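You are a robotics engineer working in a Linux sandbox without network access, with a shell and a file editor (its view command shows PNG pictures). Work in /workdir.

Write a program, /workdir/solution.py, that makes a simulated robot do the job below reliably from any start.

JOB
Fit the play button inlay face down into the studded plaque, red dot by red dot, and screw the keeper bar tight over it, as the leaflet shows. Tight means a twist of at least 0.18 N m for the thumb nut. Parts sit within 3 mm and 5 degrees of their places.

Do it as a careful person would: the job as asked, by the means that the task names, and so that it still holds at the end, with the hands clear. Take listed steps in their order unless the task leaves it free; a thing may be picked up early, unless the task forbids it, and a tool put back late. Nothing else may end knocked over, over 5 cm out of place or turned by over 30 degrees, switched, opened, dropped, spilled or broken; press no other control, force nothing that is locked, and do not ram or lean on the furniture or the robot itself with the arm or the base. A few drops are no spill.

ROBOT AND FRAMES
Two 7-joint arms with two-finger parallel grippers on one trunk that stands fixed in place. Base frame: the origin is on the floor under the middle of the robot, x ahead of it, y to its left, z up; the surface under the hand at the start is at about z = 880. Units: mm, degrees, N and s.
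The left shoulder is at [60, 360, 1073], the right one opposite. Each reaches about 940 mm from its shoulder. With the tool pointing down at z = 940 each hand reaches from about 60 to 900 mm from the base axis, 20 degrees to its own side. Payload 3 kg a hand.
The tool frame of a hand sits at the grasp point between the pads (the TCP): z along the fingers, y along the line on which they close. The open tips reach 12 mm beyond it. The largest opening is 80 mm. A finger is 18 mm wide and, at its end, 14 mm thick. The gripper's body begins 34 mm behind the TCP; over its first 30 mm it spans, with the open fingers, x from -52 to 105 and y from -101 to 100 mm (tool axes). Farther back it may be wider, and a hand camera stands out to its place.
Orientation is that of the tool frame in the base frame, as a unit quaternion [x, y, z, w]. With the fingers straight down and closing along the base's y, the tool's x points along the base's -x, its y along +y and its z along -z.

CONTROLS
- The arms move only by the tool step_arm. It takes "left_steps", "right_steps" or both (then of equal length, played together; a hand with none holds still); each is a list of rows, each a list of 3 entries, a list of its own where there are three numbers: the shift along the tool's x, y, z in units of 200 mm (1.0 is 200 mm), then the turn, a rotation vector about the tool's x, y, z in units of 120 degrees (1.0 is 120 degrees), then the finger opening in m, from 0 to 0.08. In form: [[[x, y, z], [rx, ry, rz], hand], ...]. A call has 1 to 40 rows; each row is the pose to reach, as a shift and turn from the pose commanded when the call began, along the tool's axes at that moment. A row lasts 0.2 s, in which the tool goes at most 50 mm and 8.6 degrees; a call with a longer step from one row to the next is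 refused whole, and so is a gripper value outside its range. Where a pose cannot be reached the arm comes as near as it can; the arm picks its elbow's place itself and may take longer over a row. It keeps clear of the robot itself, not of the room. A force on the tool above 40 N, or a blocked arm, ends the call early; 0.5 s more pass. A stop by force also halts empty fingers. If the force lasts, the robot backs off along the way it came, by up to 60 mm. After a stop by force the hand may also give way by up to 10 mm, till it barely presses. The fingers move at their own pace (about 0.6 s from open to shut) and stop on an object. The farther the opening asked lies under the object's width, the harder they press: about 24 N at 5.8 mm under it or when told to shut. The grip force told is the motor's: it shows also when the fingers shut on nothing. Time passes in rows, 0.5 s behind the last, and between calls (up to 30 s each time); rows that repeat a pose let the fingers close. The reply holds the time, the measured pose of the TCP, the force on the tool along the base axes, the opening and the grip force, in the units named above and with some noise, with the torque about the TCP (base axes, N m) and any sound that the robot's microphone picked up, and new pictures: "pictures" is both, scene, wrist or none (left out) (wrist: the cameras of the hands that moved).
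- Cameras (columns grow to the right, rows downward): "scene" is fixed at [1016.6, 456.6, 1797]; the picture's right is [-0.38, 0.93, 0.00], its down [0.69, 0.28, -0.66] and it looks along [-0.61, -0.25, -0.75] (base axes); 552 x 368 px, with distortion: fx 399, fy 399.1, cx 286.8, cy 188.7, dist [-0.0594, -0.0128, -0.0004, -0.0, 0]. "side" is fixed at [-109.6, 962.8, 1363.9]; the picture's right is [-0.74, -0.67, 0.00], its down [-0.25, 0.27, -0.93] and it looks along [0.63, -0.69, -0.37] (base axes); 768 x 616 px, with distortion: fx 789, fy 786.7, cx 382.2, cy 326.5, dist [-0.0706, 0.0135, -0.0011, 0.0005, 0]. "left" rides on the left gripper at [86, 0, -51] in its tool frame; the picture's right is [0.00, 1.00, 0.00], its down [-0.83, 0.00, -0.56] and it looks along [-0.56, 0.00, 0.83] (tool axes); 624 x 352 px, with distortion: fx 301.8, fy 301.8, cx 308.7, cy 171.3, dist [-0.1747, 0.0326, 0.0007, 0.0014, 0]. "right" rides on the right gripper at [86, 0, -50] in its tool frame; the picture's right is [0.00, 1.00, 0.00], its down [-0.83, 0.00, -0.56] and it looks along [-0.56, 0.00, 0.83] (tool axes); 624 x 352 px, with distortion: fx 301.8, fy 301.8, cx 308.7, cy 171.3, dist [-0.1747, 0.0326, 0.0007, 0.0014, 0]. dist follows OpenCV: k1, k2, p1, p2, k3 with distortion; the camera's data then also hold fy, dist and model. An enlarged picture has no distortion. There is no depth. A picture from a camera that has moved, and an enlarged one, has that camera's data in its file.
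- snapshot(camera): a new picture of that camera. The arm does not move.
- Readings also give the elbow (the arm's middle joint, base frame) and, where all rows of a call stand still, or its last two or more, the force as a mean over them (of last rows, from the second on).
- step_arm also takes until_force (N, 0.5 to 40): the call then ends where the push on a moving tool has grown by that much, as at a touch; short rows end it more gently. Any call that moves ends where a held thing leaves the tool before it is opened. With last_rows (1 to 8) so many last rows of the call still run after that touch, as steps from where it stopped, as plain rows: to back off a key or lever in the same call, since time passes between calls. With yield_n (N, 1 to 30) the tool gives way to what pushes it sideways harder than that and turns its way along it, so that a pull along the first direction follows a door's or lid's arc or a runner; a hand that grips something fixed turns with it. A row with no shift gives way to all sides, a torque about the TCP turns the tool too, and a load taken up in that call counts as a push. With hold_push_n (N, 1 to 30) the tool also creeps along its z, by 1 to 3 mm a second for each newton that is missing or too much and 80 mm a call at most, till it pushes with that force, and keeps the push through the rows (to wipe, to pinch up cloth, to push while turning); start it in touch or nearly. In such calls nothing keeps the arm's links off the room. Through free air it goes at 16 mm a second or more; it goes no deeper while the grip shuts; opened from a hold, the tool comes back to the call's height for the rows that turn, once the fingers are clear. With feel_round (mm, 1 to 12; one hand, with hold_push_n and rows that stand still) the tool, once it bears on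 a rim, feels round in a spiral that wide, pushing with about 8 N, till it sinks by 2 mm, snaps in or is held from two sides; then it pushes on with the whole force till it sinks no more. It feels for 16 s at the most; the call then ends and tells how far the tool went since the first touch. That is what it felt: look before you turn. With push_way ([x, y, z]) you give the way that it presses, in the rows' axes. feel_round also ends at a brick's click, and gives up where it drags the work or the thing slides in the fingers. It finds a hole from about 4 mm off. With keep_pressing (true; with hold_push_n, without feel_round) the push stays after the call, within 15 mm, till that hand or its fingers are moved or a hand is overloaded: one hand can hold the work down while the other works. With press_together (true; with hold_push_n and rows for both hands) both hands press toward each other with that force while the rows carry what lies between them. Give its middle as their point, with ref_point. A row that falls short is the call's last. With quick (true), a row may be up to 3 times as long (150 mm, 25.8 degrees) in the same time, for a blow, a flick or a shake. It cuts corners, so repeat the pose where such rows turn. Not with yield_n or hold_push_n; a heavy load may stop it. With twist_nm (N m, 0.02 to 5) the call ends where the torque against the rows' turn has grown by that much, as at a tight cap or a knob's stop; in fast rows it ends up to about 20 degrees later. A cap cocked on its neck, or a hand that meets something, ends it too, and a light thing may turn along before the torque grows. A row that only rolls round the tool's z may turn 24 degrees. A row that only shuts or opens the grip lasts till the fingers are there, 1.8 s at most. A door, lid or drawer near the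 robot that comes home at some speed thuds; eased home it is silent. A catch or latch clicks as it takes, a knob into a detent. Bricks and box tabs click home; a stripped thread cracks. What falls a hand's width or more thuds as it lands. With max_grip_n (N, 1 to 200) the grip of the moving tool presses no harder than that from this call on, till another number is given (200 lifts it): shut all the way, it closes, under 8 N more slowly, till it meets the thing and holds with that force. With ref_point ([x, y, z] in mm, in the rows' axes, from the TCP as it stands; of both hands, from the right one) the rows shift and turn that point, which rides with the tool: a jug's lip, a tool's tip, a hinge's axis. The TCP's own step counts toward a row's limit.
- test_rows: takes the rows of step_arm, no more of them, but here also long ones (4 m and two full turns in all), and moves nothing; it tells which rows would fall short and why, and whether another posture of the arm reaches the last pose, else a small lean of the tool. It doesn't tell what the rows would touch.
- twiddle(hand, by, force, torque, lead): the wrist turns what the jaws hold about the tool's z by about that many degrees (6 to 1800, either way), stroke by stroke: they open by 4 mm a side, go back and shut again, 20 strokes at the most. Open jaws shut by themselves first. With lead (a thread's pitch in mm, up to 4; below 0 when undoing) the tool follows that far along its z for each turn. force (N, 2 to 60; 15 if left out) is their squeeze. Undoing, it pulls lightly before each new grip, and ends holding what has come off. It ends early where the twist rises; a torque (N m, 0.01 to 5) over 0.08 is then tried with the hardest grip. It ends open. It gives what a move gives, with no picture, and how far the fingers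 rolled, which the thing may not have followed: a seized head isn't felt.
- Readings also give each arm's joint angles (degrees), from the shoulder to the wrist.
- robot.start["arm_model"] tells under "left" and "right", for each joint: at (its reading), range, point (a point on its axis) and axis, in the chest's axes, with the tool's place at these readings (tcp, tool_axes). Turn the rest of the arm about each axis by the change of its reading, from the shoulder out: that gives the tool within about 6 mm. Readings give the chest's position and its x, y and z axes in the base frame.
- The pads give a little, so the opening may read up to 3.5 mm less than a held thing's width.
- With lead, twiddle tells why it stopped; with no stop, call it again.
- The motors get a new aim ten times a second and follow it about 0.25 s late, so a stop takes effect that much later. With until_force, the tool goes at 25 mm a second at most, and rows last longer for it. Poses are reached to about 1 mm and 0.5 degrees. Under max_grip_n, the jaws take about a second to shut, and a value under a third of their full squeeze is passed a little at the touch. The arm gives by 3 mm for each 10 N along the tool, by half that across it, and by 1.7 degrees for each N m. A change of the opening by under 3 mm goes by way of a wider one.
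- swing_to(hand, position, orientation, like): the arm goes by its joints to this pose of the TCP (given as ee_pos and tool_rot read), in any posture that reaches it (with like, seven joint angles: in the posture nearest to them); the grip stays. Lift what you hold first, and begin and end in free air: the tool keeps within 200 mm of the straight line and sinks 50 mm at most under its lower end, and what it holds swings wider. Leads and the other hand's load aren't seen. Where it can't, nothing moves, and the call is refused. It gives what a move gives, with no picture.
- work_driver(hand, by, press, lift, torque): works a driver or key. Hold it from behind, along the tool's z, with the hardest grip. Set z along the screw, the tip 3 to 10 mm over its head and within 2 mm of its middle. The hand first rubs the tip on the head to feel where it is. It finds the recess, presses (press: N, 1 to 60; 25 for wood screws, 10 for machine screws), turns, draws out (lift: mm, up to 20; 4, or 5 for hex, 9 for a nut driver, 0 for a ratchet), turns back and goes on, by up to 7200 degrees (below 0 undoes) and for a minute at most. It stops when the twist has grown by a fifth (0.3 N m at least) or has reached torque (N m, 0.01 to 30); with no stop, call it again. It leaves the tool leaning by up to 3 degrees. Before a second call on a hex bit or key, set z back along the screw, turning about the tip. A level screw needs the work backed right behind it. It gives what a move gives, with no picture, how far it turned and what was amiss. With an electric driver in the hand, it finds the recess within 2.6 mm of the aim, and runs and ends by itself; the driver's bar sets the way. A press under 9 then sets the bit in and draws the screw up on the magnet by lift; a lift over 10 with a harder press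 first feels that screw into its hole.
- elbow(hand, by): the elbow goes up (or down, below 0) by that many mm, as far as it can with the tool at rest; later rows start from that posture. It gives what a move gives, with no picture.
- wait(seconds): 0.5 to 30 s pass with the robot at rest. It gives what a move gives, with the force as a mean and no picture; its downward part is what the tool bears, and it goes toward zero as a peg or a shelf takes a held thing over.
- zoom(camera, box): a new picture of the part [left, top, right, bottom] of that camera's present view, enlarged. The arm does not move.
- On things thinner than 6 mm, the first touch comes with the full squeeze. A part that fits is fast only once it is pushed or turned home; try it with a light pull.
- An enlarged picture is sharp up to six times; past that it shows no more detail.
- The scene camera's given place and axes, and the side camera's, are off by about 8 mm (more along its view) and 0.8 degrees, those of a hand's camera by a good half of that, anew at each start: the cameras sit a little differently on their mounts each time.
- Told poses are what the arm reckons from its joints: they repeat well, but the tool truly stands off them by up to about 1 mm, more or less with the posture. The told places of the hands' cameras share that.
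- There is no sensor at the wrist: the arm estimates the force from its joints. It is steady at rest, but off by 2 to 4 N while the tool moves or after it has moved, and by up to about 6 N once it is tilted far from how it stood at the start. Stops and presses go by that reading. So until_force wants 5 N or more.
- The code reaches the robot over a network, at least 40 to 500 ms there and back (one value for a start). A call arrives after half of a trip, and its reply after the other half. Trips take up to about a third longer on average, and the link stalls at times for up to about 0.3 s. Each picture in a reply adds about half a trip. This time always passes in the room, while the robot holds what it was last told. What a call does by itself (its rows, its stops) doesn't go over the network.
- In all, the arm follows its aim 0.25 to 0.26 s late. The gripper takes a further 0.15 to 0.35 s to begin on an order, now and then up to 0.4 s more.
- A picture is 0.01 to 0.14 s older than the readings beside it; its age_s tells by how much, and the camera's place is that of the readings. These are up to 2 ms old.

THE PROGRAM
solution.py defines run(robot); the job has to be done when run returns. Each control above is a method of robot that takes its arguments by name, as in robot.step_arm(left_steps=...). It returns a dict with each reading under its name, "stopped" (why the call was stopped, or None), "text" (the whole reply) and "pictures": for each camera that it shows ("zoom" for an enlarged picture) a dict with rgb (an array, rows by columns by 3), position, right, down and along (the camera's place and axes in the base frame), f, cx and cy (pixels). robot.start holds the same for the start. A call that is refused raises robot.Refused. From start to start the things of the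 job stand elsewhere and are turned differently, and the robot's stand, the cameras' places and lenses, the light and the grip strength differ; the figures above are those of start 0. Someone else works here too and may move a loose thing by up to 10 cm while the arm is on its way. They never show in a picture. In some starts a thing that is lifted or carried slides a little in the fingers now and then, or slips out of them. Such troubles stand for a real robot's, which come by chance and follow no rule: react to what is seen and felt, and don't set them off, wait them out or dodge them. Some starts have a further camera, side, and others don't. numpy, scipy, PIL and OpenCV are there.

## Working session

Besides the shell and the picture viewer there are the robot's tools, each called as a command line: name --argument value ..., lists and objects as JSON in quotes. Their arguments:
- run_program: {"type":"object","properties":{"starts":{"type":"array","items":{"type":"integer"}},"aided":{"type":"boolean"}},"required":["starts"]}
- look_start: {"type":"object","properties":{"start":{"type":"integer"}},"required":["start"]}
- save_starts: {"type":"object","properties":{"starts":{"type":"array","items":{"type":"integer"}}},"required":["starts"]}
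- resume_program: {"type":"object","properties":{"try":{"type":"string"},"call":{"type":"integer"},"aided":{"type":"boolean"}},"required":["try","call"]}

Start 0 reads:
t: 0.0
left_ee_pos: [540.6, 145.5, 1238.6]
left_tool_rot: [0.0, 1.0, 0.0, 0.0]
left_ft_force: [0.0, 0.0, 0.0]
left_torque: [0.0, 0.0, 0.0]
left_opening: 80.2
left_gripper_force: 0.0
left_joint angles: [16.4, -6.1, 7.1, 100.9, 0.8, 85.2, 23.4]
left_elbow: [103.1, 337.0, 1396.1]
right_ee_pos: [561.4, -263.2, 1197.2]
right_tool_rot: [0.0, 1.0, 0.0, 0.0]
right_ft_force: [0.0, 0.0, 0.0]
right_torque: [0.0, 0.0, 0.0]
right_opening: 80.2
right_gripper_force: 0.0
right_joint angles: [5.3, -9.4, 5.2, 110.6, 0.9, 78.7, 10.2]
right_elbow: [89.0, -349.9, 1397.9]
chest position: [0.1, 0.2, 1073.0]
chest axes: [[1.0, -0.0002, 0.0], [0.0002, 1.0, 0.0], [0.0, 0.0, 1.0]]
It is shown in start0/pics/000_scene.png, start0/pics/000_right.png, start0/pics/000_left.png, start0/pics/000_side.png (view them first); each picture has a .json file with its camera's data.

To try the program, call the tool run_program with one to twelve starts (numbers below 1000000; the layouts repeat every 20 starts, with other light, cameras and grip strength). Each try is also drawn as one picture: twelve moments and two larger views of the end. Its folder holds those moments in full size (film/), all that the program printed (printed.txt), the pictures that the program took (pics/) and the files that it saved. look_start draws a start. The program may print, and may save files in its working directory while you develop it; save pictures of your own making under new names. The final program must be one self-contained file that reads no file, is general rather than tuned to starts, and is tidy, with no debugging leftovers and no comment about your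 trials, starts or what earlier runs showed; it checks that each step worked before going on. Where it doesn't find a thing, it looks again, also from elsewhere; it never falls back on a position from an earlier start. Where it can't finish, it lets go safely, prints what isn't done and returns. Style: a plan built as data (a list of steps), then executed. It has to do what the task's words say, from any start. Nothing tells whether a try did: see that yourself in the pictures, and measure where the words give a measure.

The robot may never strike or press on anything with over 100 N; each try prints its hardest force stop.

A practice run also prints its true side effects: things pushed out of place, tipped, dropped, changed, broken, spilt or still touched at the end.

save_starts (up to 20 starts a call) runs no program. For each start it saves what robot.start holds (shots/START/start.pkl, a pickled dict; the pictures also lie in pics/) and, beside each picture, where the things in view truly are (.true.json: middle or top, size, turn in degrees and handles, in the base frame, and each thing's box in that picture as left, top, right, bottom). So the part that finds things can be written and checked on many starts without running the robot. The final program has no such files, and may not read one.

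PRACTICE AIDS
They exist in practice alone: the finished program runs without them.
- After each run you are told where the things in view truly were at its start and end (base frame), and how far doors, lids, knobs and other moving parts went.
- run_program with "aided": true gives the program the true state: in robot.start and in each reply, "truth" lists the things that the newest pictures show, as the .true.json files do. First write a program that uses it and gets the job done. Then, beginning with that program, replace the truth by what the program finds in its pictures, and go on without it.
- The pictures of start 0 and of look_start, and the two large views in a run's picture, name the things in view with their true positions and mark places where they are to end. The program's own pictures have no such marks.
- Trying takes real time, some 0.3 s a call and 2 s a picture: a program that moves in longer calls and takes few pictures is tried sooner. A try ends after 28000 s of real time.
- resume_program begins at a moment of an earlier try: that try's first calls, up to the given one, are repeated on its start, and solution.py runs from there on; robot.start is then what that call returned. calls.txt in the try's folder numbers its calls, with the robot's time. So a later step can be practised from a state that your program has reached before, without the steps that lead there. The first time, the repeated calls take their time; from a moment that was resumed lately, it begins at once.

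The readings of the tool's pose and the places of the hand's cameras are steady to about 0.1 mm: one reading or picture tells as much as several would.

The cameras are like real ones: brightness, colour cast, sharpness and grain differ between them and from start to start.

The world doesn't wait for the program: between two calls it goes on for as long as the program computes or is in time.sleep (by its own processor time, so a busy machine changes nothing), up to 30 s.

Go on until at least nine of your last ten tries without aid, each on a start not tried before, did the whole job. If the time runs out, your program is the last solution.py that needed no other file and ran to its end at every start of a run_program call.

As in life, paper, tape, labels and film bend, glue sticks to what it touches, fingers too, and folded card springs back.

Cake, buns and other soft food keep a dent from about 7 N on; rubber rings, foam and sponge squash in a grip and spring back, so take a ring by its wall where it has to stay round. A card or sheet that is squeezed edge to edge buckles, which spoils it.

```bash
cd /workdir; ls -laR . | head -60; cat start0/pics/*.json
```

```text
.:
total 16
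drwxr-xr-x  4 agent agent 4096 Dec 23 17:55 .
drwxr-xr-x 22 root  root  4096 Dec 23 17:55 ..
drwxr-xr-x  2 agent agent 4096 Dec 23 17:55 pics
drwxr-xr-x  3 agent agent 4096 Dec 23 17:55 start0

./pics:
total 8
drwxr-xr-x 2 agent agent 4096 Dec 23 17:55 .
drwxr-xr-x 4 agent agent 4096 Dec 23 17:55 ..

./start0:
total 12
drwxr-xr-x 3 agent agent 4096 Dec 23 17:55 .
drwxr-xr-x 4 agent agent 4096 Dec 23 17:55 ..
drwxr-xr-x 2 agent agent 4096 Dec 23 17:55 pics

./start0/pics:
total 1640
drwxr-xr-x 2 agent agent   4096 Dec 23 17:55 .
drwxr-xr-x 3 agent agent   4096 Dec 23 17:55 ..
-rw-r--r-- 1 agent agent    273 Jan  1  1970 000_left.json
-rw-r--r-- 1 agent agent 321961 Jan  1  1970 000_left.png
-rw-r--r-- 1 agent agent    274 Jan  1  1970 000_right.json
-rw-r--r-- 1 agent agent 353017 Jan  1  1970 000_right.png
-rw-r--r-- 1 agent agent    273 Jan  1  1970 000_scene.json
-rw-r--r-- 1 agent agent 318833 Jan  1  1970 000_scene.png
-rw-r--r-- 1 agent agent    277 Jan  1  1970 000_side.json
-rw-r--r-- 1 agent agent 654097 Jan  1  1970 000_side.png
{"position": [454.3, 145.8, 1288.8], "right": [0.0005, 1.0, -0.0002], "down": [0.8275, -0.0003, 0.5614], "along": [0.5614, -0.0004, -0.8275], "f": 301.8, "cx": 308.7, "cy": 171.3, "fy": 301.8, "dist": [-0.1747, 0.0326, 0.0007, 0.0014, 0], "model": "radial", "age_s": 0.129}{"position": [474.5, -263.8, 1247.5], "right": [-0.0003, 1.0, -0.0007], "down": [0.8267, 0.0007, 0.5625], "along": [0.5625, -0.0004, -0.8267], "f": 301.8, "cx": 308.7, "cy": 171.3, "fy": 301.8, "dist": [-0.1747, 0.0326, 0.0007, 0.0014, 0], "model": "radial", "age_s": 0.115}{"position": [1016.6, 456.6, 1797.0], "right": [-0.379, 0.9254, 0.0], "down": [0.6926, 0.2837, -0.6632], "along": [-0.6137, -0.2513, -0.7485], "f": 399.0, "cx": 286.8, "cy": 188.7, "fy": 399.1, "dist":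 [-0.0594, -0.0128, -0.0004, -0.0, 0], "model": "radial", "age_s": 0.14}{"position": [-109.6, 962.8, 1363.9], "right": [-0.7396, -0.6731, 0.0], "down": [-0.2479, 0.2724, -0.9297], "along": [0.6257, -0.6876, -0.3683], "f": 789.0, "cx": 382.2, "cy": 326.5, "fy": 786.7, "dist": [-0.0706, 0.0135, -0.0011, 0.0005, 0], "model": "radial", "age_s": 0.109}
```

View /workdir/start0/pics/000_scene.png

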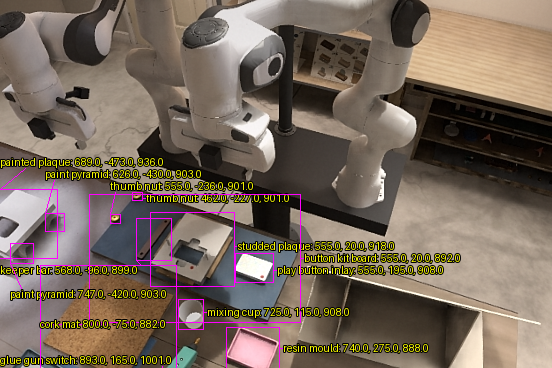

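View /workdir/start0/pics/000_right.png

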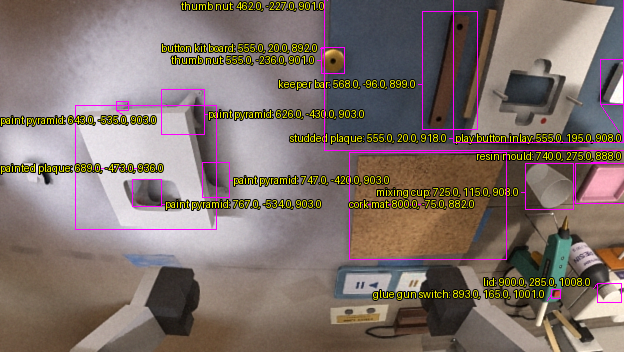

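View /workdir/start0/pics/000_left.png

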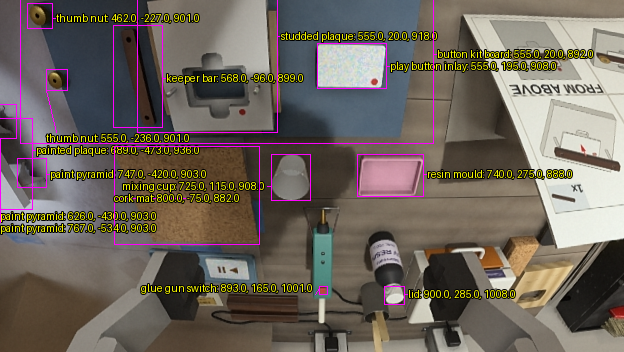

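View /workdir/start0/pics/000_side.png

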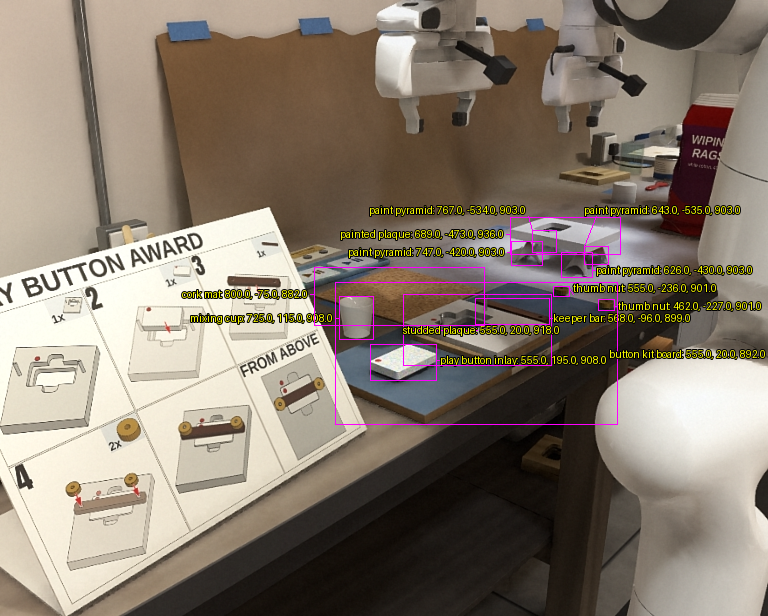

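save_starts --starts '[0,1,2,3,4,5,6,7,8,9,10,11,12,13,14,15,16,17,18,19]'

```text
shots/0: start.pkl, pics/000_scene.true.json, pics/000_right.true.json, pics/000_left.true.json, pics/000_side.true.json
shots/1: start.pkl, pics/000_scene.true.json, pics/000_right.true.json, pics/000_left.true.json, pics/000_side.true.json
shots/2: start.pkl, pics/000_scene.true.json, pics/000_right.true.json, pics/000_left.true.json, pics/000_side.true.json
shots/3: start.pkl, pics/000_scene.true.json, pics/000_right.true.json, pics/000_left.true.json, pics/000_side.true.json
shots/4: start.pkl, pics/000_scene.true.json, pics/000_right.true.json, pics/000_left.true.json, pics/000_side.true.json
shots/5: start.pkl, pics/000_scene.true.json, pics/000_right.true.json, pics/000_left.true.json, pics/000_side.true.json
shots/6: start.pkl, pics/000_scene.true.json, pics/000_right.true.json, pics/000_left.true.json, pics/000_side.true.json
shots/7: start.pkl, pics/000_scene.true.json, pics/000_right.true.json, pics/000_left.true.json, pics/000_side.true.json
shots/8: start.pkl, pics/000_scene.true.json, pics/000_right.true.json, pics/000_left.true.json, pics/000_side.true.json
shots/9: start.pkl, pics/000_scene.true.json, pics/000_right.true.json, pics/000_left.true.json, pics/000_side.true.json
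shots/10: start.pkl, pics/000_scene.true.json, pics/000_right.true.json, pics/000_left.true.json, pics/000_side.true.json
shots/11: start.pkl, pics/000_scene.true.json, pics/000_right.true.json, pics/000_left.true.json, pics/000_side.true.json
shots/12: start.pkl, pics/000_scene.true.json, pics/000_right.true.json, pics/000_left.true.json, pics/000_side.true.json
shots/13: start.pkl, pics/000_scene.true.json, pics/000_right.true.json, pics/000_left.true.json, pics/000_side.true.json
shots/14: start.pkl, pics/000_scene.true.json, pics/000_right.true.json, pics/000_left.true.json, pics/000_side.true.json
shots/15: start.pkl, pics/000_scene.true.json, pics/000_right.true.json, pics/000_left.true.json, pics/000_side.true.json
shots/16: start.pkl, pics/000_scene.true.json, pics/000_right.true.json, pics/000_left.true.json, pics/000_side.true.json
shots/17: start.pkl, pics/000_scene.true.json, pics/000_right.true.json, pics/000_left.true.json, pics/000_side.true.json
shots/18: start.pkl, pics/000_scene.true.json, pics/000_right.true.json, pics/000_left.true.json, pics/000_side.true.json
shots/19: start.pkl, pics/000_scene.true.json, pics/000_right.true.json, pics/000_left.true.json, pics/000_side.true.json
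```

```bash
cd /workdir; ls -R shots | head -40; nproc; free -g; python3 -c "import cv2,scipy,numpy,sys;print(cv2.__version__,scipy.__version__,numpy.__version__,sys.version)"
```

```text
shots:
0
1
10
11
12
13
14
15
16
17
18
19
2
3
4
5
6
7
8
9

shots/0:
pics
start.pkl

shots/0/pics:
000_left.json
000_left.png
000_left.true.json
000_right.json
000_right.png
000_right.true.json
000_scene.json
000_scene.png
000_scene.true.json
000_side.json
000_side.png
000_side.true.json

2
               total        used        free      shared  buff/cache   available
Mem:               3           0           3           0           0           3
Swap:              0           0           0
4.12.0 1.16.1 2.3.5 3.13.15 (main, Aug  5 2026, 12:25:43) [GCC 15.3.0]
```

```bash
cd /workdir; cat shots/0/pics/000_scene.true.json; echo; python3 -c "
import pickle
d=pickle.load(open('shots/0/start.pkl','rb'))
for k,v in d.items():
    if k=='pictures':
        for c,p in v.items(): print(c,{a:(b if a!='rgb' else b.shape) for a,b in p.items()})
    else: print(k,repr(v))
"
```

```text
{"time_s": 0.0, "things": [{"name": "play button inlay", "centre": [555.0, 195.0, 908.0], "size": [84.0, 54.0, 12.0], "yaw": -90.0, "tilt": 0, "foot_top_z": [902.0, 914.0], "box": [235, 253, 273, 282]}, {"name": "keeper bar", "centre": [568.0, -96.0, 899.0], "size": [140.0, 20.0, 9.0], "yaw": 179.0, "tilt": 0, "foot_top_z": [895.0, 904.0], "box": [136, 218, 171, 260]}, {"name": "thumb nut", "centre": [555.0, -236.0, 901.0], "size": [26.0, 25.0, 13.0], "yaw": 50.0, "tilt": 0, "foot_top_z": [895.0, 908.0], "box": [110, 214, 120, 223]}, {"name": "thumb nut", "centre": [462.0, -227.0, 901.0], "size": [26.0, 25.0, 13.0], "yaw": -152.0, "tilt": 0, "foot_top_z": [895.0, 908.0], "box": [132, 192, 142, 200]}, {"name": "paint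 pyramid", "centre": [626.0, -430.0, 903.0], "size": [60.0, 63.0, 47.0], "yaw": -91.0, "tilt": 0, "foot_top_z": [880.0, 927.0], "box": [45, 213, 64, 231]}, {"name": "painted plaque", "centre": [689.0, -473.0, 936.0], "size": [146.0, 178.0, 19.0], "yaw": -90.0, "tilt": 0, "foot_top_z": [927.0, 946.0], "box": [-7, 189, 57, 258]}, {"name": "studded plaque", "centre": [555.0, 20.0, 918.0], "size": [146.0, 178.0, 46.0], "yaw": -90.0, "tilt": 0, "foot_top_z": [895.0, 941.0], "box": [150, 212, 234, 286]}, {"name": "button kit board", "centre": [555.0, 20.0, 892.0], "size": [520.0, 220.0, 25.0], "yaw": -90.0, "tilt": 0, "foot_top_z": [880.0, 905.0], "box": [89, 194, 300, 322]}, {"name": "paint pyramid", "centre": [747.0, -420.0, 903.0], "size": [60.0, 63.0, 47.0], "yaw": -52.0, "tilt": 0, "foot_top_z": [880.0, 927.0], "box": [10, 243, 33, 263]}, {"name": "mixing cup", "centre": [725.0, 115.0, 908.0], "size": [56.0, 55.0, 55.0], "yaw": -90.0, "tilt": 0, "foot_top_z": [880.0, 935.0], "box": [178, 299, 203, 329]}, {"name": "paint pyramid", "centre": [643.0, -535.0, 903.0], "size": [60.0, 63.0, 47.0], "yaw": -79.0, "tilt": 0, "foot_top_z": [880.0, 927.0]}, {"name": "glue gun switch", "centre": [893.0, 165.0, 1001.0], "handles": [[892.0, 165.0, 1003.0]], "moves": "slides", "axis": [-0.9, 0.0, -0.43], "now": 0.0, "shut_open": [0.0, 8.0], "box": [158, 378, 167, 386]}, {"name": "resin mould", "centre": [740.0, 275.0, 888.0], "size": [100.0, 75.0, 16.0], "yaw": -90.0, "tilt": 0, "foot_top_z": [880.0, 896.0], "box": [226, 327, 279, 374]}, {"name": "cork mat", "centre": [800.0, -75.0, 882.0], "size": [230.0, 220.0, 5.0], "yaw": -89.0, "tilt": 0, "foot_top_z": [880.0, 885.0], "box": [40, 265, 176, 382]}, {"name": "paint pyramid", "centre": [767.0, -534.0, 903.0], "size": [60.0, 63.0, 47.0],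 "yaw": -82.0, "tilt": 0, "foot_top_z": [880.0, 927.0]}, {"name": "lid", "centre": [900.0, 285.0, 1008.0], "size": [30.0, 30.0, 16.0], "yaw": -80.0, "tilt": 0, "foot_top_z": [1000.0, 1016.0]}]}
stopped None
text 't: 0.0\nleft_ee_pos: [540.6, 145.5, 1238.6]\nleft_tool_rot: [0.0, 1.0, 0.0, 0.0]\nleft_ft_force: [0.0, 0.0, 0.0]\nleft_torque: [0.0, 0.0, 0.0]\nleft_opening: 80.2\nleft_gripper_force: 0.0\nleft_joint angles: [16.4, -6.1, 7.1, 100.9, 0.8, 85.2, 23.4]\nleft_elbow: [103.1, 337.0, 1396.1]\nright_ee_pos: [561.4, -263.2, 1197.2]\nright_tool_rot: [0.0, 1.0, 0.0, 0.0]\nright_ft_force: [0.0, 0.0, 0.0]\nright_torque: [0.0, 0.0, 0.0]\nright_opening: 80.2\nright_gripper_force: 0.0\nright_joint angles: [5.3, -9.4, 5.2, 110.6, 0.9, 78.7, 10.2]\nright_elbow: [89.0, -349.9, 1397.9]\nchest position: [0.1, 0.2, 1073.0]\nchest axes: [[1.0, -0.0002, 0.0], [0.0002, 1.0, 0.0], [0.0, 0.0, 1.0]]'
t 0.0
left_ee_pos [540.6, 145.5, 1238.6]
left_tool_rot [0.0, 1.0, 0.0, 0.0]
left_ft_force [0.0, 0.0, 0.0]
left_torque [0.0, 0.0, 0.0]
left_opening 80.2
left_gripper_force 0.0
left_joint angles [16.4, -6.1, 7.1, 100.9, 0.8, 85.2, 23.4]
left_elbow [103.1, 337.0, 1396.1]
right_ee_pos [561.4, -263.2, 1197.2]
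right_tool_rot [0.0, 1.0, 0.0, 0.0]
right_ft_force [0.0, 0.0, 0.0]
right_torque [0.0, 0.0, 0.0]
right_opening 80.2
right_gripper_force 0.0
right_joint angles [5.3, -9.4, 5.2, 110.6, 0.9, 78.7, 10.2]
right_elbow [89.0, -349.9, 1397.9]
chest position [0.1, 0.2, 1073.0]
chest axes [[1.0, -0.0002, 0.0], [0.0002, 1.0, 0.0], [0.0, 0.0, 1.0]]
scene {'position': array([1016.6,  456.6, 1797. ]), 'right': array([-0.379 ,  0.9254,  0.    ]), 'down': array([ 0.6926,  0.2837, -0.6632]), 'along': array([-0.6137, -0.2513, -0.7485]), 'f': 399.0, 'cx': 286.8, 'cy': 188.7, 'fy': 399.1, 'dist': array([-0.0594, -0.0128, -0.0004, -0.    ,  0.    ]), 'model': 'radial', 'age_s': 0.14, 'rgb': (368, 552, 3)}
right {'position': array([ 474.5, -263.8, 1247.5]), 'right': array([-3.e-04,  1.e+00, -7.e-04]), 'down': array([8.267e-01, 7.000e-04, 5.625e-01]), 'along': array([ 5.625e-01, -4.000e-04, -8.267e-01]), 'f': 301.8, 'cx': 308.7, 'cy': 171.3, 'fy': 301.8, 'dist': array([-0.1747,  0.0326,  0.0007,  0.0014,  0.    ]), 'model': 'radial', 'age_s': 0.115, 'rgb': (352, 624, 3)}
left {'position': array([ 454.3,  145.8, 1288.8]), 'right': array([ 5.e-04,  1.e+00, -2.e-04]), 'down': array([ 8.275e-01, -3.000e-04,  5.614e-01]), 'along': array([ 5.614e-01, -4.000e-04, -8.275e-01]), 'f': 301.8, 'cx': 308.7, 'cy': 171.3, 'fy': 301.8, 'dist': array([-0.1747,  0.0326,  0.0007,  0.0014,  0.    ]), 'model': 'radial', 'age_s': 0.129, 'rgb': (352, 624, 3)}
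side {'position': array([-109.6,  962.8, 1363.9]), 'right': array([-0.7396, -0.6731,  0.    ]), 'down': array([-0.2479,  0.2724, -0.9297]), 'along': array([ 0.6257, -0.6876, -0.3683]), 'f': 789.0, 'cx': 382.2, 'cy': 326.5, 'fy': 786.7, 'dist': array([-0.0706,  0.0135, -0.0011,  0.0005,  0.    ]), 'model': 'radial', 'age_s': 0.109, 'rgb': (616, 768, 3)}
arm_model {'left': {'at': [16.4, -6.08, 7.15, 100.9, 0.75, 85.19, 23.41], 'range': [[-164.0, 164.0], [-99.0, 99.0], [-164.0, 164.0], [6.0, 174.0], [-164.0, 164.0], [-33.0, 179.0], [-209.0, 119.0]], 'point': [[60.0, 360.0, 0.0], [60.0, 360.0, 0.0], [27.9, 369.4, 314.2], [103.1, 336.6, 322.9], [460.1, 180.6, 372.5], [460.1, 180.6, 372.5], [540.7, 145.6, 265.4]], 'axis': [[0.0, 0.0, -1.0], [0.2824, 0.9593, 0.0], [0.1016, -0.0299, -0.9944], [0.3989, 0.9169, 0.0132], [-0.9141, 0.3965, 0.0848], [0.3979, 0.9174, 0.0001], [0.0008, -0.0004, 1.0]], 'slides': [False, False, False, False, False, False, False], 'tcp': [540.7, 145.6, 165.4], 'tool_axes': [[-1.0, 0.0007, 0.0008], [0.0007, 1.0, 0.0004], [-0.0008, 0.0004, -1.0]]}, 'right': {'at': [5.3, -9.4, 5.2, 110.61, 0.86, 78.74, 10.24], 'range': [[-164.0, 164.0], [-99.0, 99.0], [-164.0, 164.0], [6.0, 174.0], [-164.0, 164.0], [-33.0, 179.0], [-209.0, 119.0]], 'point': [[60.0, -360.0, 0.0], [60.0, -360.0, 0.0], [8.6, -364.8, 311.8], [88.7, -349.8, 325.2], [474.9, -278.7, 331.2], [474.9, -278.7, 331.2], [561.5, -263.0, 224.2]], 'axis': [[0.0, 0.0, 1.0], [-0.0924, 0.9957, 0.0], [-0.1626, -0.0151, 0.9866], [-0.181, 0.9834, -0.0148], [0.9651, 0.1747, -0.195], [-0.1781, 0.984, 0.0], [0.0002, 0.0, -1.0]], 'slides': [False, False, False, False, False, False, False], 'tcp': [561.5, -263.0, 124.2], 'tool_axes': [[-1.0, -0.0003, -0.0001], [-0.0003, 1.0, 0.0], [0.0002, 0.0, -1.0]]}}
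```

```bash
cd /workdir; cat > tl.py <<'E'
import json,glob,pickle
for s in range(20):
    seen={}
    for f in glob.glob(f'shots/{s}/pics/*.true.json'):
        for t in json.load(open(f))['things']:
            seen[(t['name'],tuple(t['centre']))]=t
    d=pickle.load(open(f'shots/{s}/start.pkl','rb'))
    print('---',s,list(d['pictures']),d['left_ee_pos'],d['right_ee_pos'],d['chest position'])
    for k,t in sorted(seen.items()):
        if any(w in k[0] for w in ['inlay','keeper','nut','studded','kit']):
            print('  ',k[0],t['centre'],t['size'],t['yaw'],t['tilt'],t['foot_top_z'])
    print('   other:',sorted(set(k[0] for k in seen if not any(w in k[0] for w in ['inlay','keeper','nut','studded','kit']))))
E
python3 tl.py
```

```text
--- 0 ['scene', 'right', 'left', 'side'] [540.6, 145.5, 1238.6] [561.4, -263.2, 1197.2] [0.1, 0.2, 1073.0]
   button kit board [555.0, 20.0, 892.0] [520.0, 220.0, 25.0] -90.0 0 [880.0, 905.0]
   keeper bar [568.0, -96.0, 899.0] [140.0, 20.0, 9.0] 179.0 0 [895.0, 904.0]
   play button inlay [555.0, 195.0, 908.0] [84.0, 54.0, 12.0] -90.0 0 [902.0, 914.0]
   studded plaque [555.0, 20.0, 918.0] [146.0, 178.0, 46.0] -90.0 0 [895.0, 941.0]
   thumb nut [462.0, -227.0, 901.0] [26.0, 25.0, 13.0] -152.0 0 [895.0, 908.0]
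   thumb nut [555.0, -236.0, 901.0] [26.0, 25.0, 13.0] 50.0 0 [895.0, 908.0]
   other: ['cork mat', 'glue gun switch', 'lid', 'mixing cup', 'paint pyramid', 'painted plaque', 'resin mould']
--- 1 ['scene', 'right', 'left', 'side'] [605.5, 129.4, 1205.7] [567.8, -379.2, 1148.3] [0.0, -0.0, 1072.9]
   button kit board [505.0, 20.0, 892.0] [520.0, 220.0, 25.0] -90.0 0 [880.0, 905.0]
   keeper bar [379.0, -141.0, 890.0] [140.0, 20.0, 9.0] 89.0 90 [880.0, 900.0]
   play button inlay [505.0, 195.0, 908.0] [84.0, 54.0, 12.0] -90.0 0 [902.0, 914.0]
   studded plaque [505.0, 20.0, 918.0] [146.0, 178.0, 46.0] -90.0 0 [895.0, 941.0]
   thumb nut [498.0, -167.0, 901.0] [26.0, 25.0, 13.0] -173.0 0 [895.0, 908.0]
   thumb nut [625.0, -231.0, 890.0] [26.0, 25.0, 13.0] 174.0 39 [876.0, 904.0]
   other: ['glue gun switch', 'glue gun trigger', 'hot glue gun', 'lid', 'mixing cup', 'paint pyramid', 'painted plaque']
--- 2 ['scene', 'right', 'left', 'side'] [484.0, 36.1, 1191.1] [413.3, -325.3, 1137.3] [0.1, -0.0, 1072.9]
   button kit board [555.0, -30.0, 892.0] [520.0, 220.0, 25.0] -90.0 0 [880.0, 905.0]
   keeper bar [644.0, -226.0, 899.0] [140.0, 20.0, 9.0] 164.0 0 [895.0, 904.0]
   play button inlay [555.0, 145.0, 908.0] [84.0, 54.0, 12.0] -90.0 0 [902.0, 914.0]
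   studded plaque [555.0, -30.0, 918.0] [146.0, 178.0, 46.0] -90.0 0 [895.0, 941.0]
   thumb nut [473.0, -238.0, 901.0] [26.0, 25.0, 13.0] 30.0 0 [895.0, 908.0]
   thumb nut [490.0, -326.0, 886.0] [26.0, 25.0, 13.0] 78.0 0 [880.0, 893.0]
   other: ['mixing cup', 'paint pyramid', 'painted plaque', 'resin mould']
--- 3 ['scene', 'right', 'left', 'side'] [559.7, -2.4, 1230.4] [426.1, -375.2, 1214.9] [-0.1, 0.1, 1073.0]
   button kit board [505.0, -80.0, 892.0] [520.0, 220.0, 25.0] -90.0 0 [880.0, 905.0]
   keeper bar [552.0, -216.0, 899.0] [140.0, 20.0, 9.0] -17.0 0 [895.0, 904.0]
   play button inlay [505.0, 95.0, 908.0] [84.0, 54.0, 12.0] -90.0 0 [902.0, 914.0]
   studded plaque [505.0, -80.0, 918.0] [146.0, 178.0, 46.0] -90.0 0 [895.0, 941.0]
   thumb nut [402.0, -274.0, 901.0] [26.0, 25.0, 13.0] 118.0 0 [895.0, 908.0]
   thumb nut [524.0, -354.0, 886.0] [26.0, 25.0, 13.0] -40.0 0 [880.0, 893.0]
   other: ['cork mat', 'glue gun switch', 'glue gun trigger', 'hot glue gun', 'lid', 'mixing cup', 'paint pyramid', 'painted plaque', 'resin mould']
--- 4 ['scene', 'right', 'left', 'side'] [509.4, 190.9, 1221.1] [493.7, -169.8, 1138.4] [0.0, 0.0, 1073.0]
   button kit board [555.0, 20.0, 892.0] [520.0, 220.0, 25.0] -90.0 0 [880.0, 905.0]
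   keeper bar [639.0, -191.0, 899.0] [140.0, 20.0, 9.0] -117.0 0 [895.0, 904.0]
   play button inlay [555.0, 195.0, 908.0] [84.0, 54.0, 12.0] -90.0 0 [902.0, 914.0]
   studded plaque [555.0, 20.0, 918.0] [146.0, 178.0, 46.0] -90.0 0 [895.0, 941.0]
   thumb nut [435.0, -130.0, 890.0] [26.0, 25.0, 13.0] -30.0 42 [874.0, 906.0]
   thumb nut [625.0, 125.0, 901.0] [26.0, 25.0, 13.0] 58.0 0 [895.0, 908.0]
   other: ['cork mat', 'glue gun switch', 'mixing cup', 'paint pyramid', 'painted plaque', 'play button leaflet', 'resin mould']
--- 5 ['scene', 'right', 'left', 'side'] [554.2, 158.6, 1212.0] [521.8, -282.2, 1216.5] [0.3, 0.0, 1072.9]
   button kit board [505.0, 20.0, 892.0] [520.0, 220.0, 25.0] -90.0 0 [880.0, 905.0]
   keeper bar [505.0, -115.0, 899.0] [140.0, 20.0, 9.0] 0.0 0 [895.0, 904.0]
   play button inlay [505.0, 195.0, 908.0] [84.0, 54.0, 12.0] -90.0 0 [902.0, 914.0]
   studded plaque [505.0, 20.0, 918.0] [146.0, 178.0, 46.0] -90.0 0 [895.0, 941.0]
   thumb nut [401.0, -170.0, 901.0] [26.0, 25.0, 13.0] -68.0 0 [895.0, 908.0]
   thumb nut [568.0, -239.0, 901.0] [26.0, 25.0, 13.0] -34.0 0 [895.0, 908.0]
   other: ['glue gun switch', 'glue gun trigger', 'hot glue gun', 'lid', 'mixing cup', 'paint pyramid', 'painted plaque', 'resin mould']
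--- 6 ['scene', 'right', 'left', 'side'] [516.7, 110.7, 1180.0] [591.0, -318.1, 1155.8] [-0.1, 0.1, 1073.0]
   button kit board [655.0, 20.0, 892.0] [520.0, 220.0, 25.0] -90.0 0 [880.0, 905.0]
   keeper bar [655.0, -115.0, 899.0] [140.0, 20.0, 9.0] 0.0 0 [895.0, 904.0]
   play button inlay [655.0, 195.0, 908.0] [84.0, 54.0, 12.0] -90.0 0 [902.0, 914.0]
   studded plaque [655.0, 20.0, 918.0] [146.0, 178.0, 46.0] -90.0 0 [895.0, 941.0]
   thumb nut [570.0, -180.0, 901.0] [26.0, 25.0, 13.0] -55.0 0 [895.0, 908.0]
   thumb nut [758.0, -257.0, 886.0] [26.0, 25.0, 13.0] 5.0 0 [880.0, 893.0]
   other: ['mixing cup', 'paint pyramid', 'painted plaque']
--- 7 ['scene', 'right', 'left', 'side'] [556.2, 61.0, 1242.7] [538.0, -427.0, 1176.2] [0.1, -0.0, 1073.1]
   button kit board [655.0, -30.0, 892.0] [520.0, 220.0, 25.0] -90.0 0 [880.0, 905.0]
   keeper bar [694.0, -184.0, 899.0] [140.0, 20.0, 9.0] 10.0 0 [895.0, 904.0]
   play button inlay [655.0, 145.0, 908.0] [84.0, 54.0, 12.0] -90.0 0 [902.0, 914.0]
   studded plaque [655.0, -30.0, 918.0] [146.0, 178.0, 46.0] -90.0 0 [895.0, 941.0]
   thumb nut [535.0, -273.0, 890.0] [26.0, 25.0, 13.0] 91.0 40 [877.0, 903.0]
   thumb nut [603.0, -333.0, 886.0] [26.0, 25.0, 13.0] -147.0 0 [880.0, 893.0]
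   other: ['mixing cup', 'paint pyramid', 'painted plaque']
--- 8 ['scene', 'right', 'left', 'side'] [669.8, 183.4, 1138.9] [495.6, -346.2, 1146.1] [-0.2, 0.1, 1073.0]
   button kit board [605.0, -30.0, 892.0] [520.0, 220.0, 25.0] -90.0 0 [880.0, 905.0]
   keeper bar [654.0, -258.0, 899.0] [140.0, 20.0, 9.0] -94.0 0 [895.0, 904.0]
   play button inlay [605.0, 145.0, 908.0] [84.0, 54.0, 12.0] -90.0 0 [902.0, 914.0]
   studded plaque [605.0, -30.0, 918.0] [146.0, 178.0, 46.0] -90.0 0 [895.0, 941.0]
   thumb nut [549.0, -333.0, 886.0] [26.0, 25.0, 13.0] 48.0 0 [880.0, 893.0]
   thumb nut [729.0, -242.0, 886.0] [26.0, 25.0, 13.0] -74.0 0 [880.0, 893.0]
   other: ['glue gun switch', 'glue gun trigger', 'hot glue gun', 'lid', 'mixing cup', 'paint pyramid', 'painted plaque', 'play button leaflet', 'resin bottle', 'resin mould']
--- 9 ['scene', 'right', 'left', 'side'] [471.4, 274.0, 1177.4] [662.5, -163.1, 1206.3] [-0.1, 0.0, 1072.9]
   button kit board [505.0, 70.0, 892.0] [520.0, 220.0, 25.0] -90.0 0 [880.0, 905.0]
   keeper bar [505.0, -65.0, 899.0] [140.0, 20.0, 9.0] 0.0 0 [895.0, 904.0]
   play button inlay [505.0, 245.0, 908.0] [84.0, 54.0, 12.0] -90.0 0 [902.0, 914.0]
   studded plaque [505.0, 70.0, 918.0] [146.0, 178.0, 46.0] -90.0 0 [895.0, 941.0]
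   thumb nut [428.0, 185.0, 901.0] [26.0, 25.0, 13.0] -60.0 0 [895.0, 908.0]
   thumb nut [496.0, -200.0, 892.0] [26.0, 25.0, 13.0] 22.0 56 [873.0, 910.0]
   other: ['cork mat', 'glue gun switch', 'lid', 'mixing cup', 'paint pyramid', 'painted plaque', 'play button leaflet', 'resin mould', 'silver tile']
--- 10 ['scene', 'right', 'left', 'side'] [551.2, 238.1, 1202.2] [529.6, -213.7, 1228.7] [-0.0, 0.2, 1072.9]
   button kit board [455.0, 70.0, 892.0] [520.0, 220.0, 25.0] -90.0 0 [880.0, 905.0]
   keeper bar [354.0, -112.0, 899.0] [140.0, 20.0, 9.0] -98.0 0 [895.0, 904.0]
   play button inlay [455.0, 245.0, 908.0] [84.0, 54.0, 12.0] -90.0 0 [902.0, 914.0]
   studded plaque [455.0, 70.0, 918.0] [146.0, 178.0, 46.0] -90.0 0 [895.0, 941.0]
   thumb nut [468.0, -151.0, 901.0] [26.0, 25.0, 13.0] 137.0 0 [895.0, 908.0]
   thumb nut [580.0, 48.0, 887.0] [26.0, 25.0, 13.0] 56.0 4 [879.0, 895.0]
   other: ['glue gun switch', 'glue gun trigger', 'hot glue gun', 'lid', 'mixing cup', 'paint pyramid', 'painted plaque', 'resin bottle', 'resin mould']
--- 11 ['scene', 'right', 'left', 'side'] [610.9, 16.8, 1139.6] [458.9, -422.5, 1207.5] [0.0, -0.0, 1073.0]
   button kit board [505.0, -30.0, 892.0] [520.0, 220.0, 25.0] -90.0 0 [880.0, 905.0]
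   keeper bar [384.0, -206.0, 891.0] [140.0, 20.0, 9.0] -89.0 51 [880.0, 901.0]
   play button inlay [505.0, 145.0, 908.0] [84.0, 54.0, 12.0] -90.0 0 [902.0, 914.0]
   studded plaque [505.0, -30.0, 918.0] [146.0, 178.0, 46.0] -90.0 0 [895.0, 941.0]
   thumb nut [486.0, -307.0, 886.0] [26.0, 25.0, 13.0] -126.0 0 [880.0, 893.0]
   thumb nut [556.0, -320.0, 886.0] [26.0, 25.0, 13.0] 108.0 180 [880.0, 893.0]
   other: ['cork mat', 'glue gun switch', 'glue gun trigger', 'hot glue gun', 'lid', 'mixing cup', 'paint pyramid', 'painted plaque', 'resin mould']
--- 12 ['scene', 'right', 'left', 'side'] [643.0, 239.9, 1157.6] [475.8, -240.7, 1140.6] [0.1, 0.1, 1073.0]
   button kit board [605.0, 20.0, 892.0] [520.0, 220.0, 25.0] -90.0 0 [880.0, 905.0]
   keeper bar [668.0, -197.0, 899.0] [140.0, 20.0, 9.0] -159.0 0 [895.0, 904.0]
   play button inlay [605.0, 195.0, 908.0] [84.0, 54.0, 12.0] -90.0 0 [902.0, 914.0]
   studded plaque [605.0, 20.0, 918.0] [146.0, 178.0, 46.0] -90.0 0 [895.0, 941.0]
   thumb nut [485.0, -200.0, 890.0] [26.0, 25.0, 13.0] 92.0 40 [877.0, 903.0]
   thumb nut [708.0, -99.0, 901.0] [26.0, 25.0, 13.0] 104.0 0 [895.0, 908.0]
   other: ['glue gun switch', 'glue gun trigger', 'hot glue gun', 'lid', 'mixing cup', 'paint pyramid', 'painted plaque', 'play button leaflet', 'resin bottle', 'resin mould']
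--- 13 ['scene', 'right', 'left', 'side'] [578.6, 35.3, 1150.4] [495.5, -329.9, 1193.9] [0.0, 0.0, 1073.2]
   button kit board [505.0, -30.0, 892.0] [520.0, 220.0, 25.0] -90.0 0 [880.0, 905.0]
   keeper bar [505.0, -165.0, 899.0] [140.0, 20.0, 9.0] 0.0 0 [895.0, 904.0]
   play button inlay [505.0, 145.0, 908.0] [84.0, 54.0, 12.0] -90.0 0 [902.0, 914.0]
   studded plaque [505.0, -30.0, 918.0] [146.0, 178.0, 46.0] -90.0 0 [895.0, 941.0]
   thumb nut [416.0, -261.0, 901.0] [26.0, 25.0, 13.0] -45.0 0 [895.0, 908.0]
   thumb nut [571.0, -309.0, 886.0] [26.0, 25.0, 13.0] -23.0 0 [880.0, 893.0]
   other: ['cork mat', 'glue gun switch', 'glue gun trigger', 'hot glue gun', 'lid', 'mixing cup', 'paint pyramid', 'painted plaque', 'resin mould']
--- 14 ['scene', 'right', 'left', 'side'] [557.1, 143.1, 1194.7] [581.6, -346.2, 1233.3] [0.0, -0.1, 1072.9]
   button kit board [655.0, -30.0, 892.0] [520.0, 220.0, 25.0] -90.0 0 [880.0, 905.0]
   keeper bar [607.0, -183.0, 899.0] [140.0, 20.0, 9.0] 9.0 0 [895.0, 904.0]
   play button inlay [655.0, 145.0, 908.0] [84.0, 54.0, 12.0] -90.0 0 [902.0, 914.0]
   studded plaque [655.0, -30.0, 918.0] [146.0, 178.0, 46.0] -90.0 0 [895.0, 941.0]
   thumb nut [569.0, -325.0, 886.0] [26.0, 25.0, 13.0] -149.0 180 [880.0, 893.0]
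   thumb nut [694.0, -263.0, 901.0] [26.0, 25.0, 13.0] 131.0 0 [895.0, 908.0]
   other: ['mixing cup', 'paint pyramid', 'painted plaque', 'play button leaflet', 'resin mould']
--- 15 ['scene', 'right', 'left', 'side'] [578.1, 277.8, 1161.5] [621.0, -207.4, 1181.0] [-0.0, -0.1, 1073.1]
   button kit board [605.0, 70.0, 892.0] [520.0, 220.0, 25.0] -90.0 0 [880.0, 905.0]
   keeper bar [553.0, -119.0, 899.0] [140.0, 20.0, 9.0] -115.0 0 [895.0, 904.0]
   play button inlay [605.0, 245.0, 908.0] [84.0, 54.0, 12.0] -90.0 0 [902.0, 914.0]
   studded plaque [605.0, 70.0, 918.0] [146.0, 178.0, 46.0] -90.0 0 [895.0, 941.0]
   thumb nut [595.0, 174.0, 901.0] [26.0, 25.0, 13.0] 96.0 0 [895.0, 908.0]
   thumb nut [660.0, -43.0, 901.0] [26.0, 25.0, 13.0] 157.0 0 [895.0, 908.0]
   other: ['cork mat', 'glue gun switch', 'lid', 'mixing cup', 'paint pyramid', 'painted plaque', 'play button leaflet', 'resin mould']
--- 16 ['scene', 'right', 'left', 'side'] [478.2, 84.1, 1238.5] [415.7, -366.2, 1208.4] [0.1, -0.0, 1072.9]
   button kit board [605.0, -80.0, 892.0] [520.0, 220.0, 25.0] -90.0 0 [880.0, 905.0]
   keeper bar [637.0, -274.0, 899.0] [140.0, 20.0, 9.0] -170.0 0 [895.0, 904.0]
   play button inlay [605.0, 95.0, 908.0] [84.0, 54.0, 12.0] -90.0 0 [902.0, 914.0]
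   studded plaque [605.0, -80.0, 918.0] [146.0, 178.0, 46.0] -90.0 0 [895.0, 941.0]
   thumb nut [503.0, -305.0, 901.0] [26.0, 25.0, 13.0] -136.0 0 [895.0, 908.0]
   thumb nut [624.0, -350.0, 890.0] [26.0, 25.0, 13.0] 140.0 39 [874.0, 906.0]
   other: ['paint pyramid']
--- 17 ['scene', 'right', 'left', 'side'] [531.6, 39.7, 1140.1] [419.2, -310.9, 1159.1] [0.2, -0.1, 1073.1]
   button kit board [555.0, -80.0, 892.0] [520.0, 220.0, 25.0] -90.0 0 [880.0, 905.0]
   keeper bar [595.0, -254.0, 899.0] [140.0, 20.0, 9.0] -128.0 0 [895.0, 904.0]
   play button inlay [555.0, 95.0, 908.0] [84.0, 54.0, 12.0] -90.0 0 [902.0, 914.0]
   studded plaque [555.0, -80.0, 918.0] [146.0, 178.0, 46.0] -90.0 0 [895.0, 941.0]
   thumb nut [475.0, -282.0, 901.0] [26.0, 25.0, 13.0] -28.0 0 [895.0, 908.0]
   thumb nut [511.0, -331.0, 901.0] [26.0, 25.0, 13.0] 66.0 0 [895.0, 908.0]
   other: ['cork mat', 'glue gun switch', 'glue gun trigger', 'hot glue gun', 'lid', 'mixing cup', 'paint pyramid', 'painted plaque', 'play button leaflet', 'resin mould']
--- 18 ['scene', 'right', 'left', 'side'] [561.2, 215.4, 1190.5] [550.5, -312.0, 1150.3] [-0.0, -0.2, 1073.0]
   button kit board [555.0, 70.0, 892.0] [520.0, 220.0, 25.0] -90.0 0 [880.0, 905.0]
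   keeper bar [643.0, -88.0, 899.0] [140.0, 20.0, 9.0] 56.0 0 [895.0, 904.0]
   play button inlay [555.0, 245.0, 908.0] [84.0, 54.0, 12.0] -90.0 0 [902.0, 914.0]
   studded plaque [555.0, 70.0, 918.0] [146.0, 178.0, 46.0] -90.0 0 [895.0, 941.0]
   thumb nut [454.0, -118.0, 901.0] [26.0, 25.0, 13.0] -85.0 0 [895.0, 908.0]
   thumb nut [461.0, -215.0, 886.0] [26.0, 25.0, 13.0] -156.0 0 [880.0, 893.0]
   other: ['glue gun switch', 'hot glue gun', 'lid', 'mixing cup', 'paint pyramid', 'painted plaque', 'resin mould']
--- 19 ['scene', 'right', 'left', 'side'] [589.5, 60.5, 1245.6] [457.5, -378.3, 1147.1] [0.1, 0.1, 1073.0]
   button kit board [605.0, -30.0, 892.0] [520.0, 220.0, 25.0] -90.0 0 [880.0, 905.0]
   keeper bar [640.0, -227.0, 899.0] [140.0, 20.0, 9.0] -22.0 0 [895.0, 904.0]
   play button inlay [605.0, 145.0, 908.0] [84.0, 54.0, 12.0] -90.0 0 [902.0, 914.0]
   studded plaque [605.0, -30.0, 918.0] [146.0, 178.0, 46.0] -90.0 0 [895.0, 941.0]
   thumb nut [527.0, -211.0, 901.0] [26.0, 25.0, 13.0] -152.0 0 [895.0, 908.0]
   thumb nut [646.0, -317.0, 886.0] [26.0, 25.0, 13.0] 124.0 0 [880.0, 893.0]
   other: ['glue gun switch', 'mixing cup', 'paint pyramid', 'painted plaque', 'resin mould']
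```

```bash
cd /workdir; cat > mont.py <<'E'
import sys,cv2,numpy as np
out=sys.argv[1]; cols=int(sys.argv[2]); sc=float(sys.argv[3]); fs=sys.argv[4:]
ims=[cv2.imread(f) for f in fs]
ims=[cv2.resize(i,None,fx=sc,fy=sc,interpolation=cv2.INTER_CUBIC if sc>1 else cv2.INTER_AREA) for i in ims]
h=max(i.shape[0] for i in ims); w=max(i.shape[1] for i in ims)
rows=(len(ims)+cols-1)//cols
M=np.zeros((rows*h,cols*w,3),np.uint8)
for k,i in enumerate(ims):
    M[k//cols*h:k//cols*h+i.shape[0],k%cols*w:k%cols*w+i.shape[1]]=i
    cv2.putText(M,fs[k][-28:],(k%cols*w+3,k//cols*h+14),0,0.45,(0,255,255),1)
cv2.imwrite(out,M)
E
mkdir -p v; python3 mont.py v/l1.png 3 1 shots/{0,1,2,3,4,5,6,7,8,9,10,11}/pics/000_left.png;  python3 mont.py v/s1.png 3 1 shots/{0,1,2,3,4,5,6,7,8,9,10,11}/pics/000_scene.png; python3 mont.py v/side.png 1 2 shots/0/pics/000_side.png
```

```text
(no output)
```

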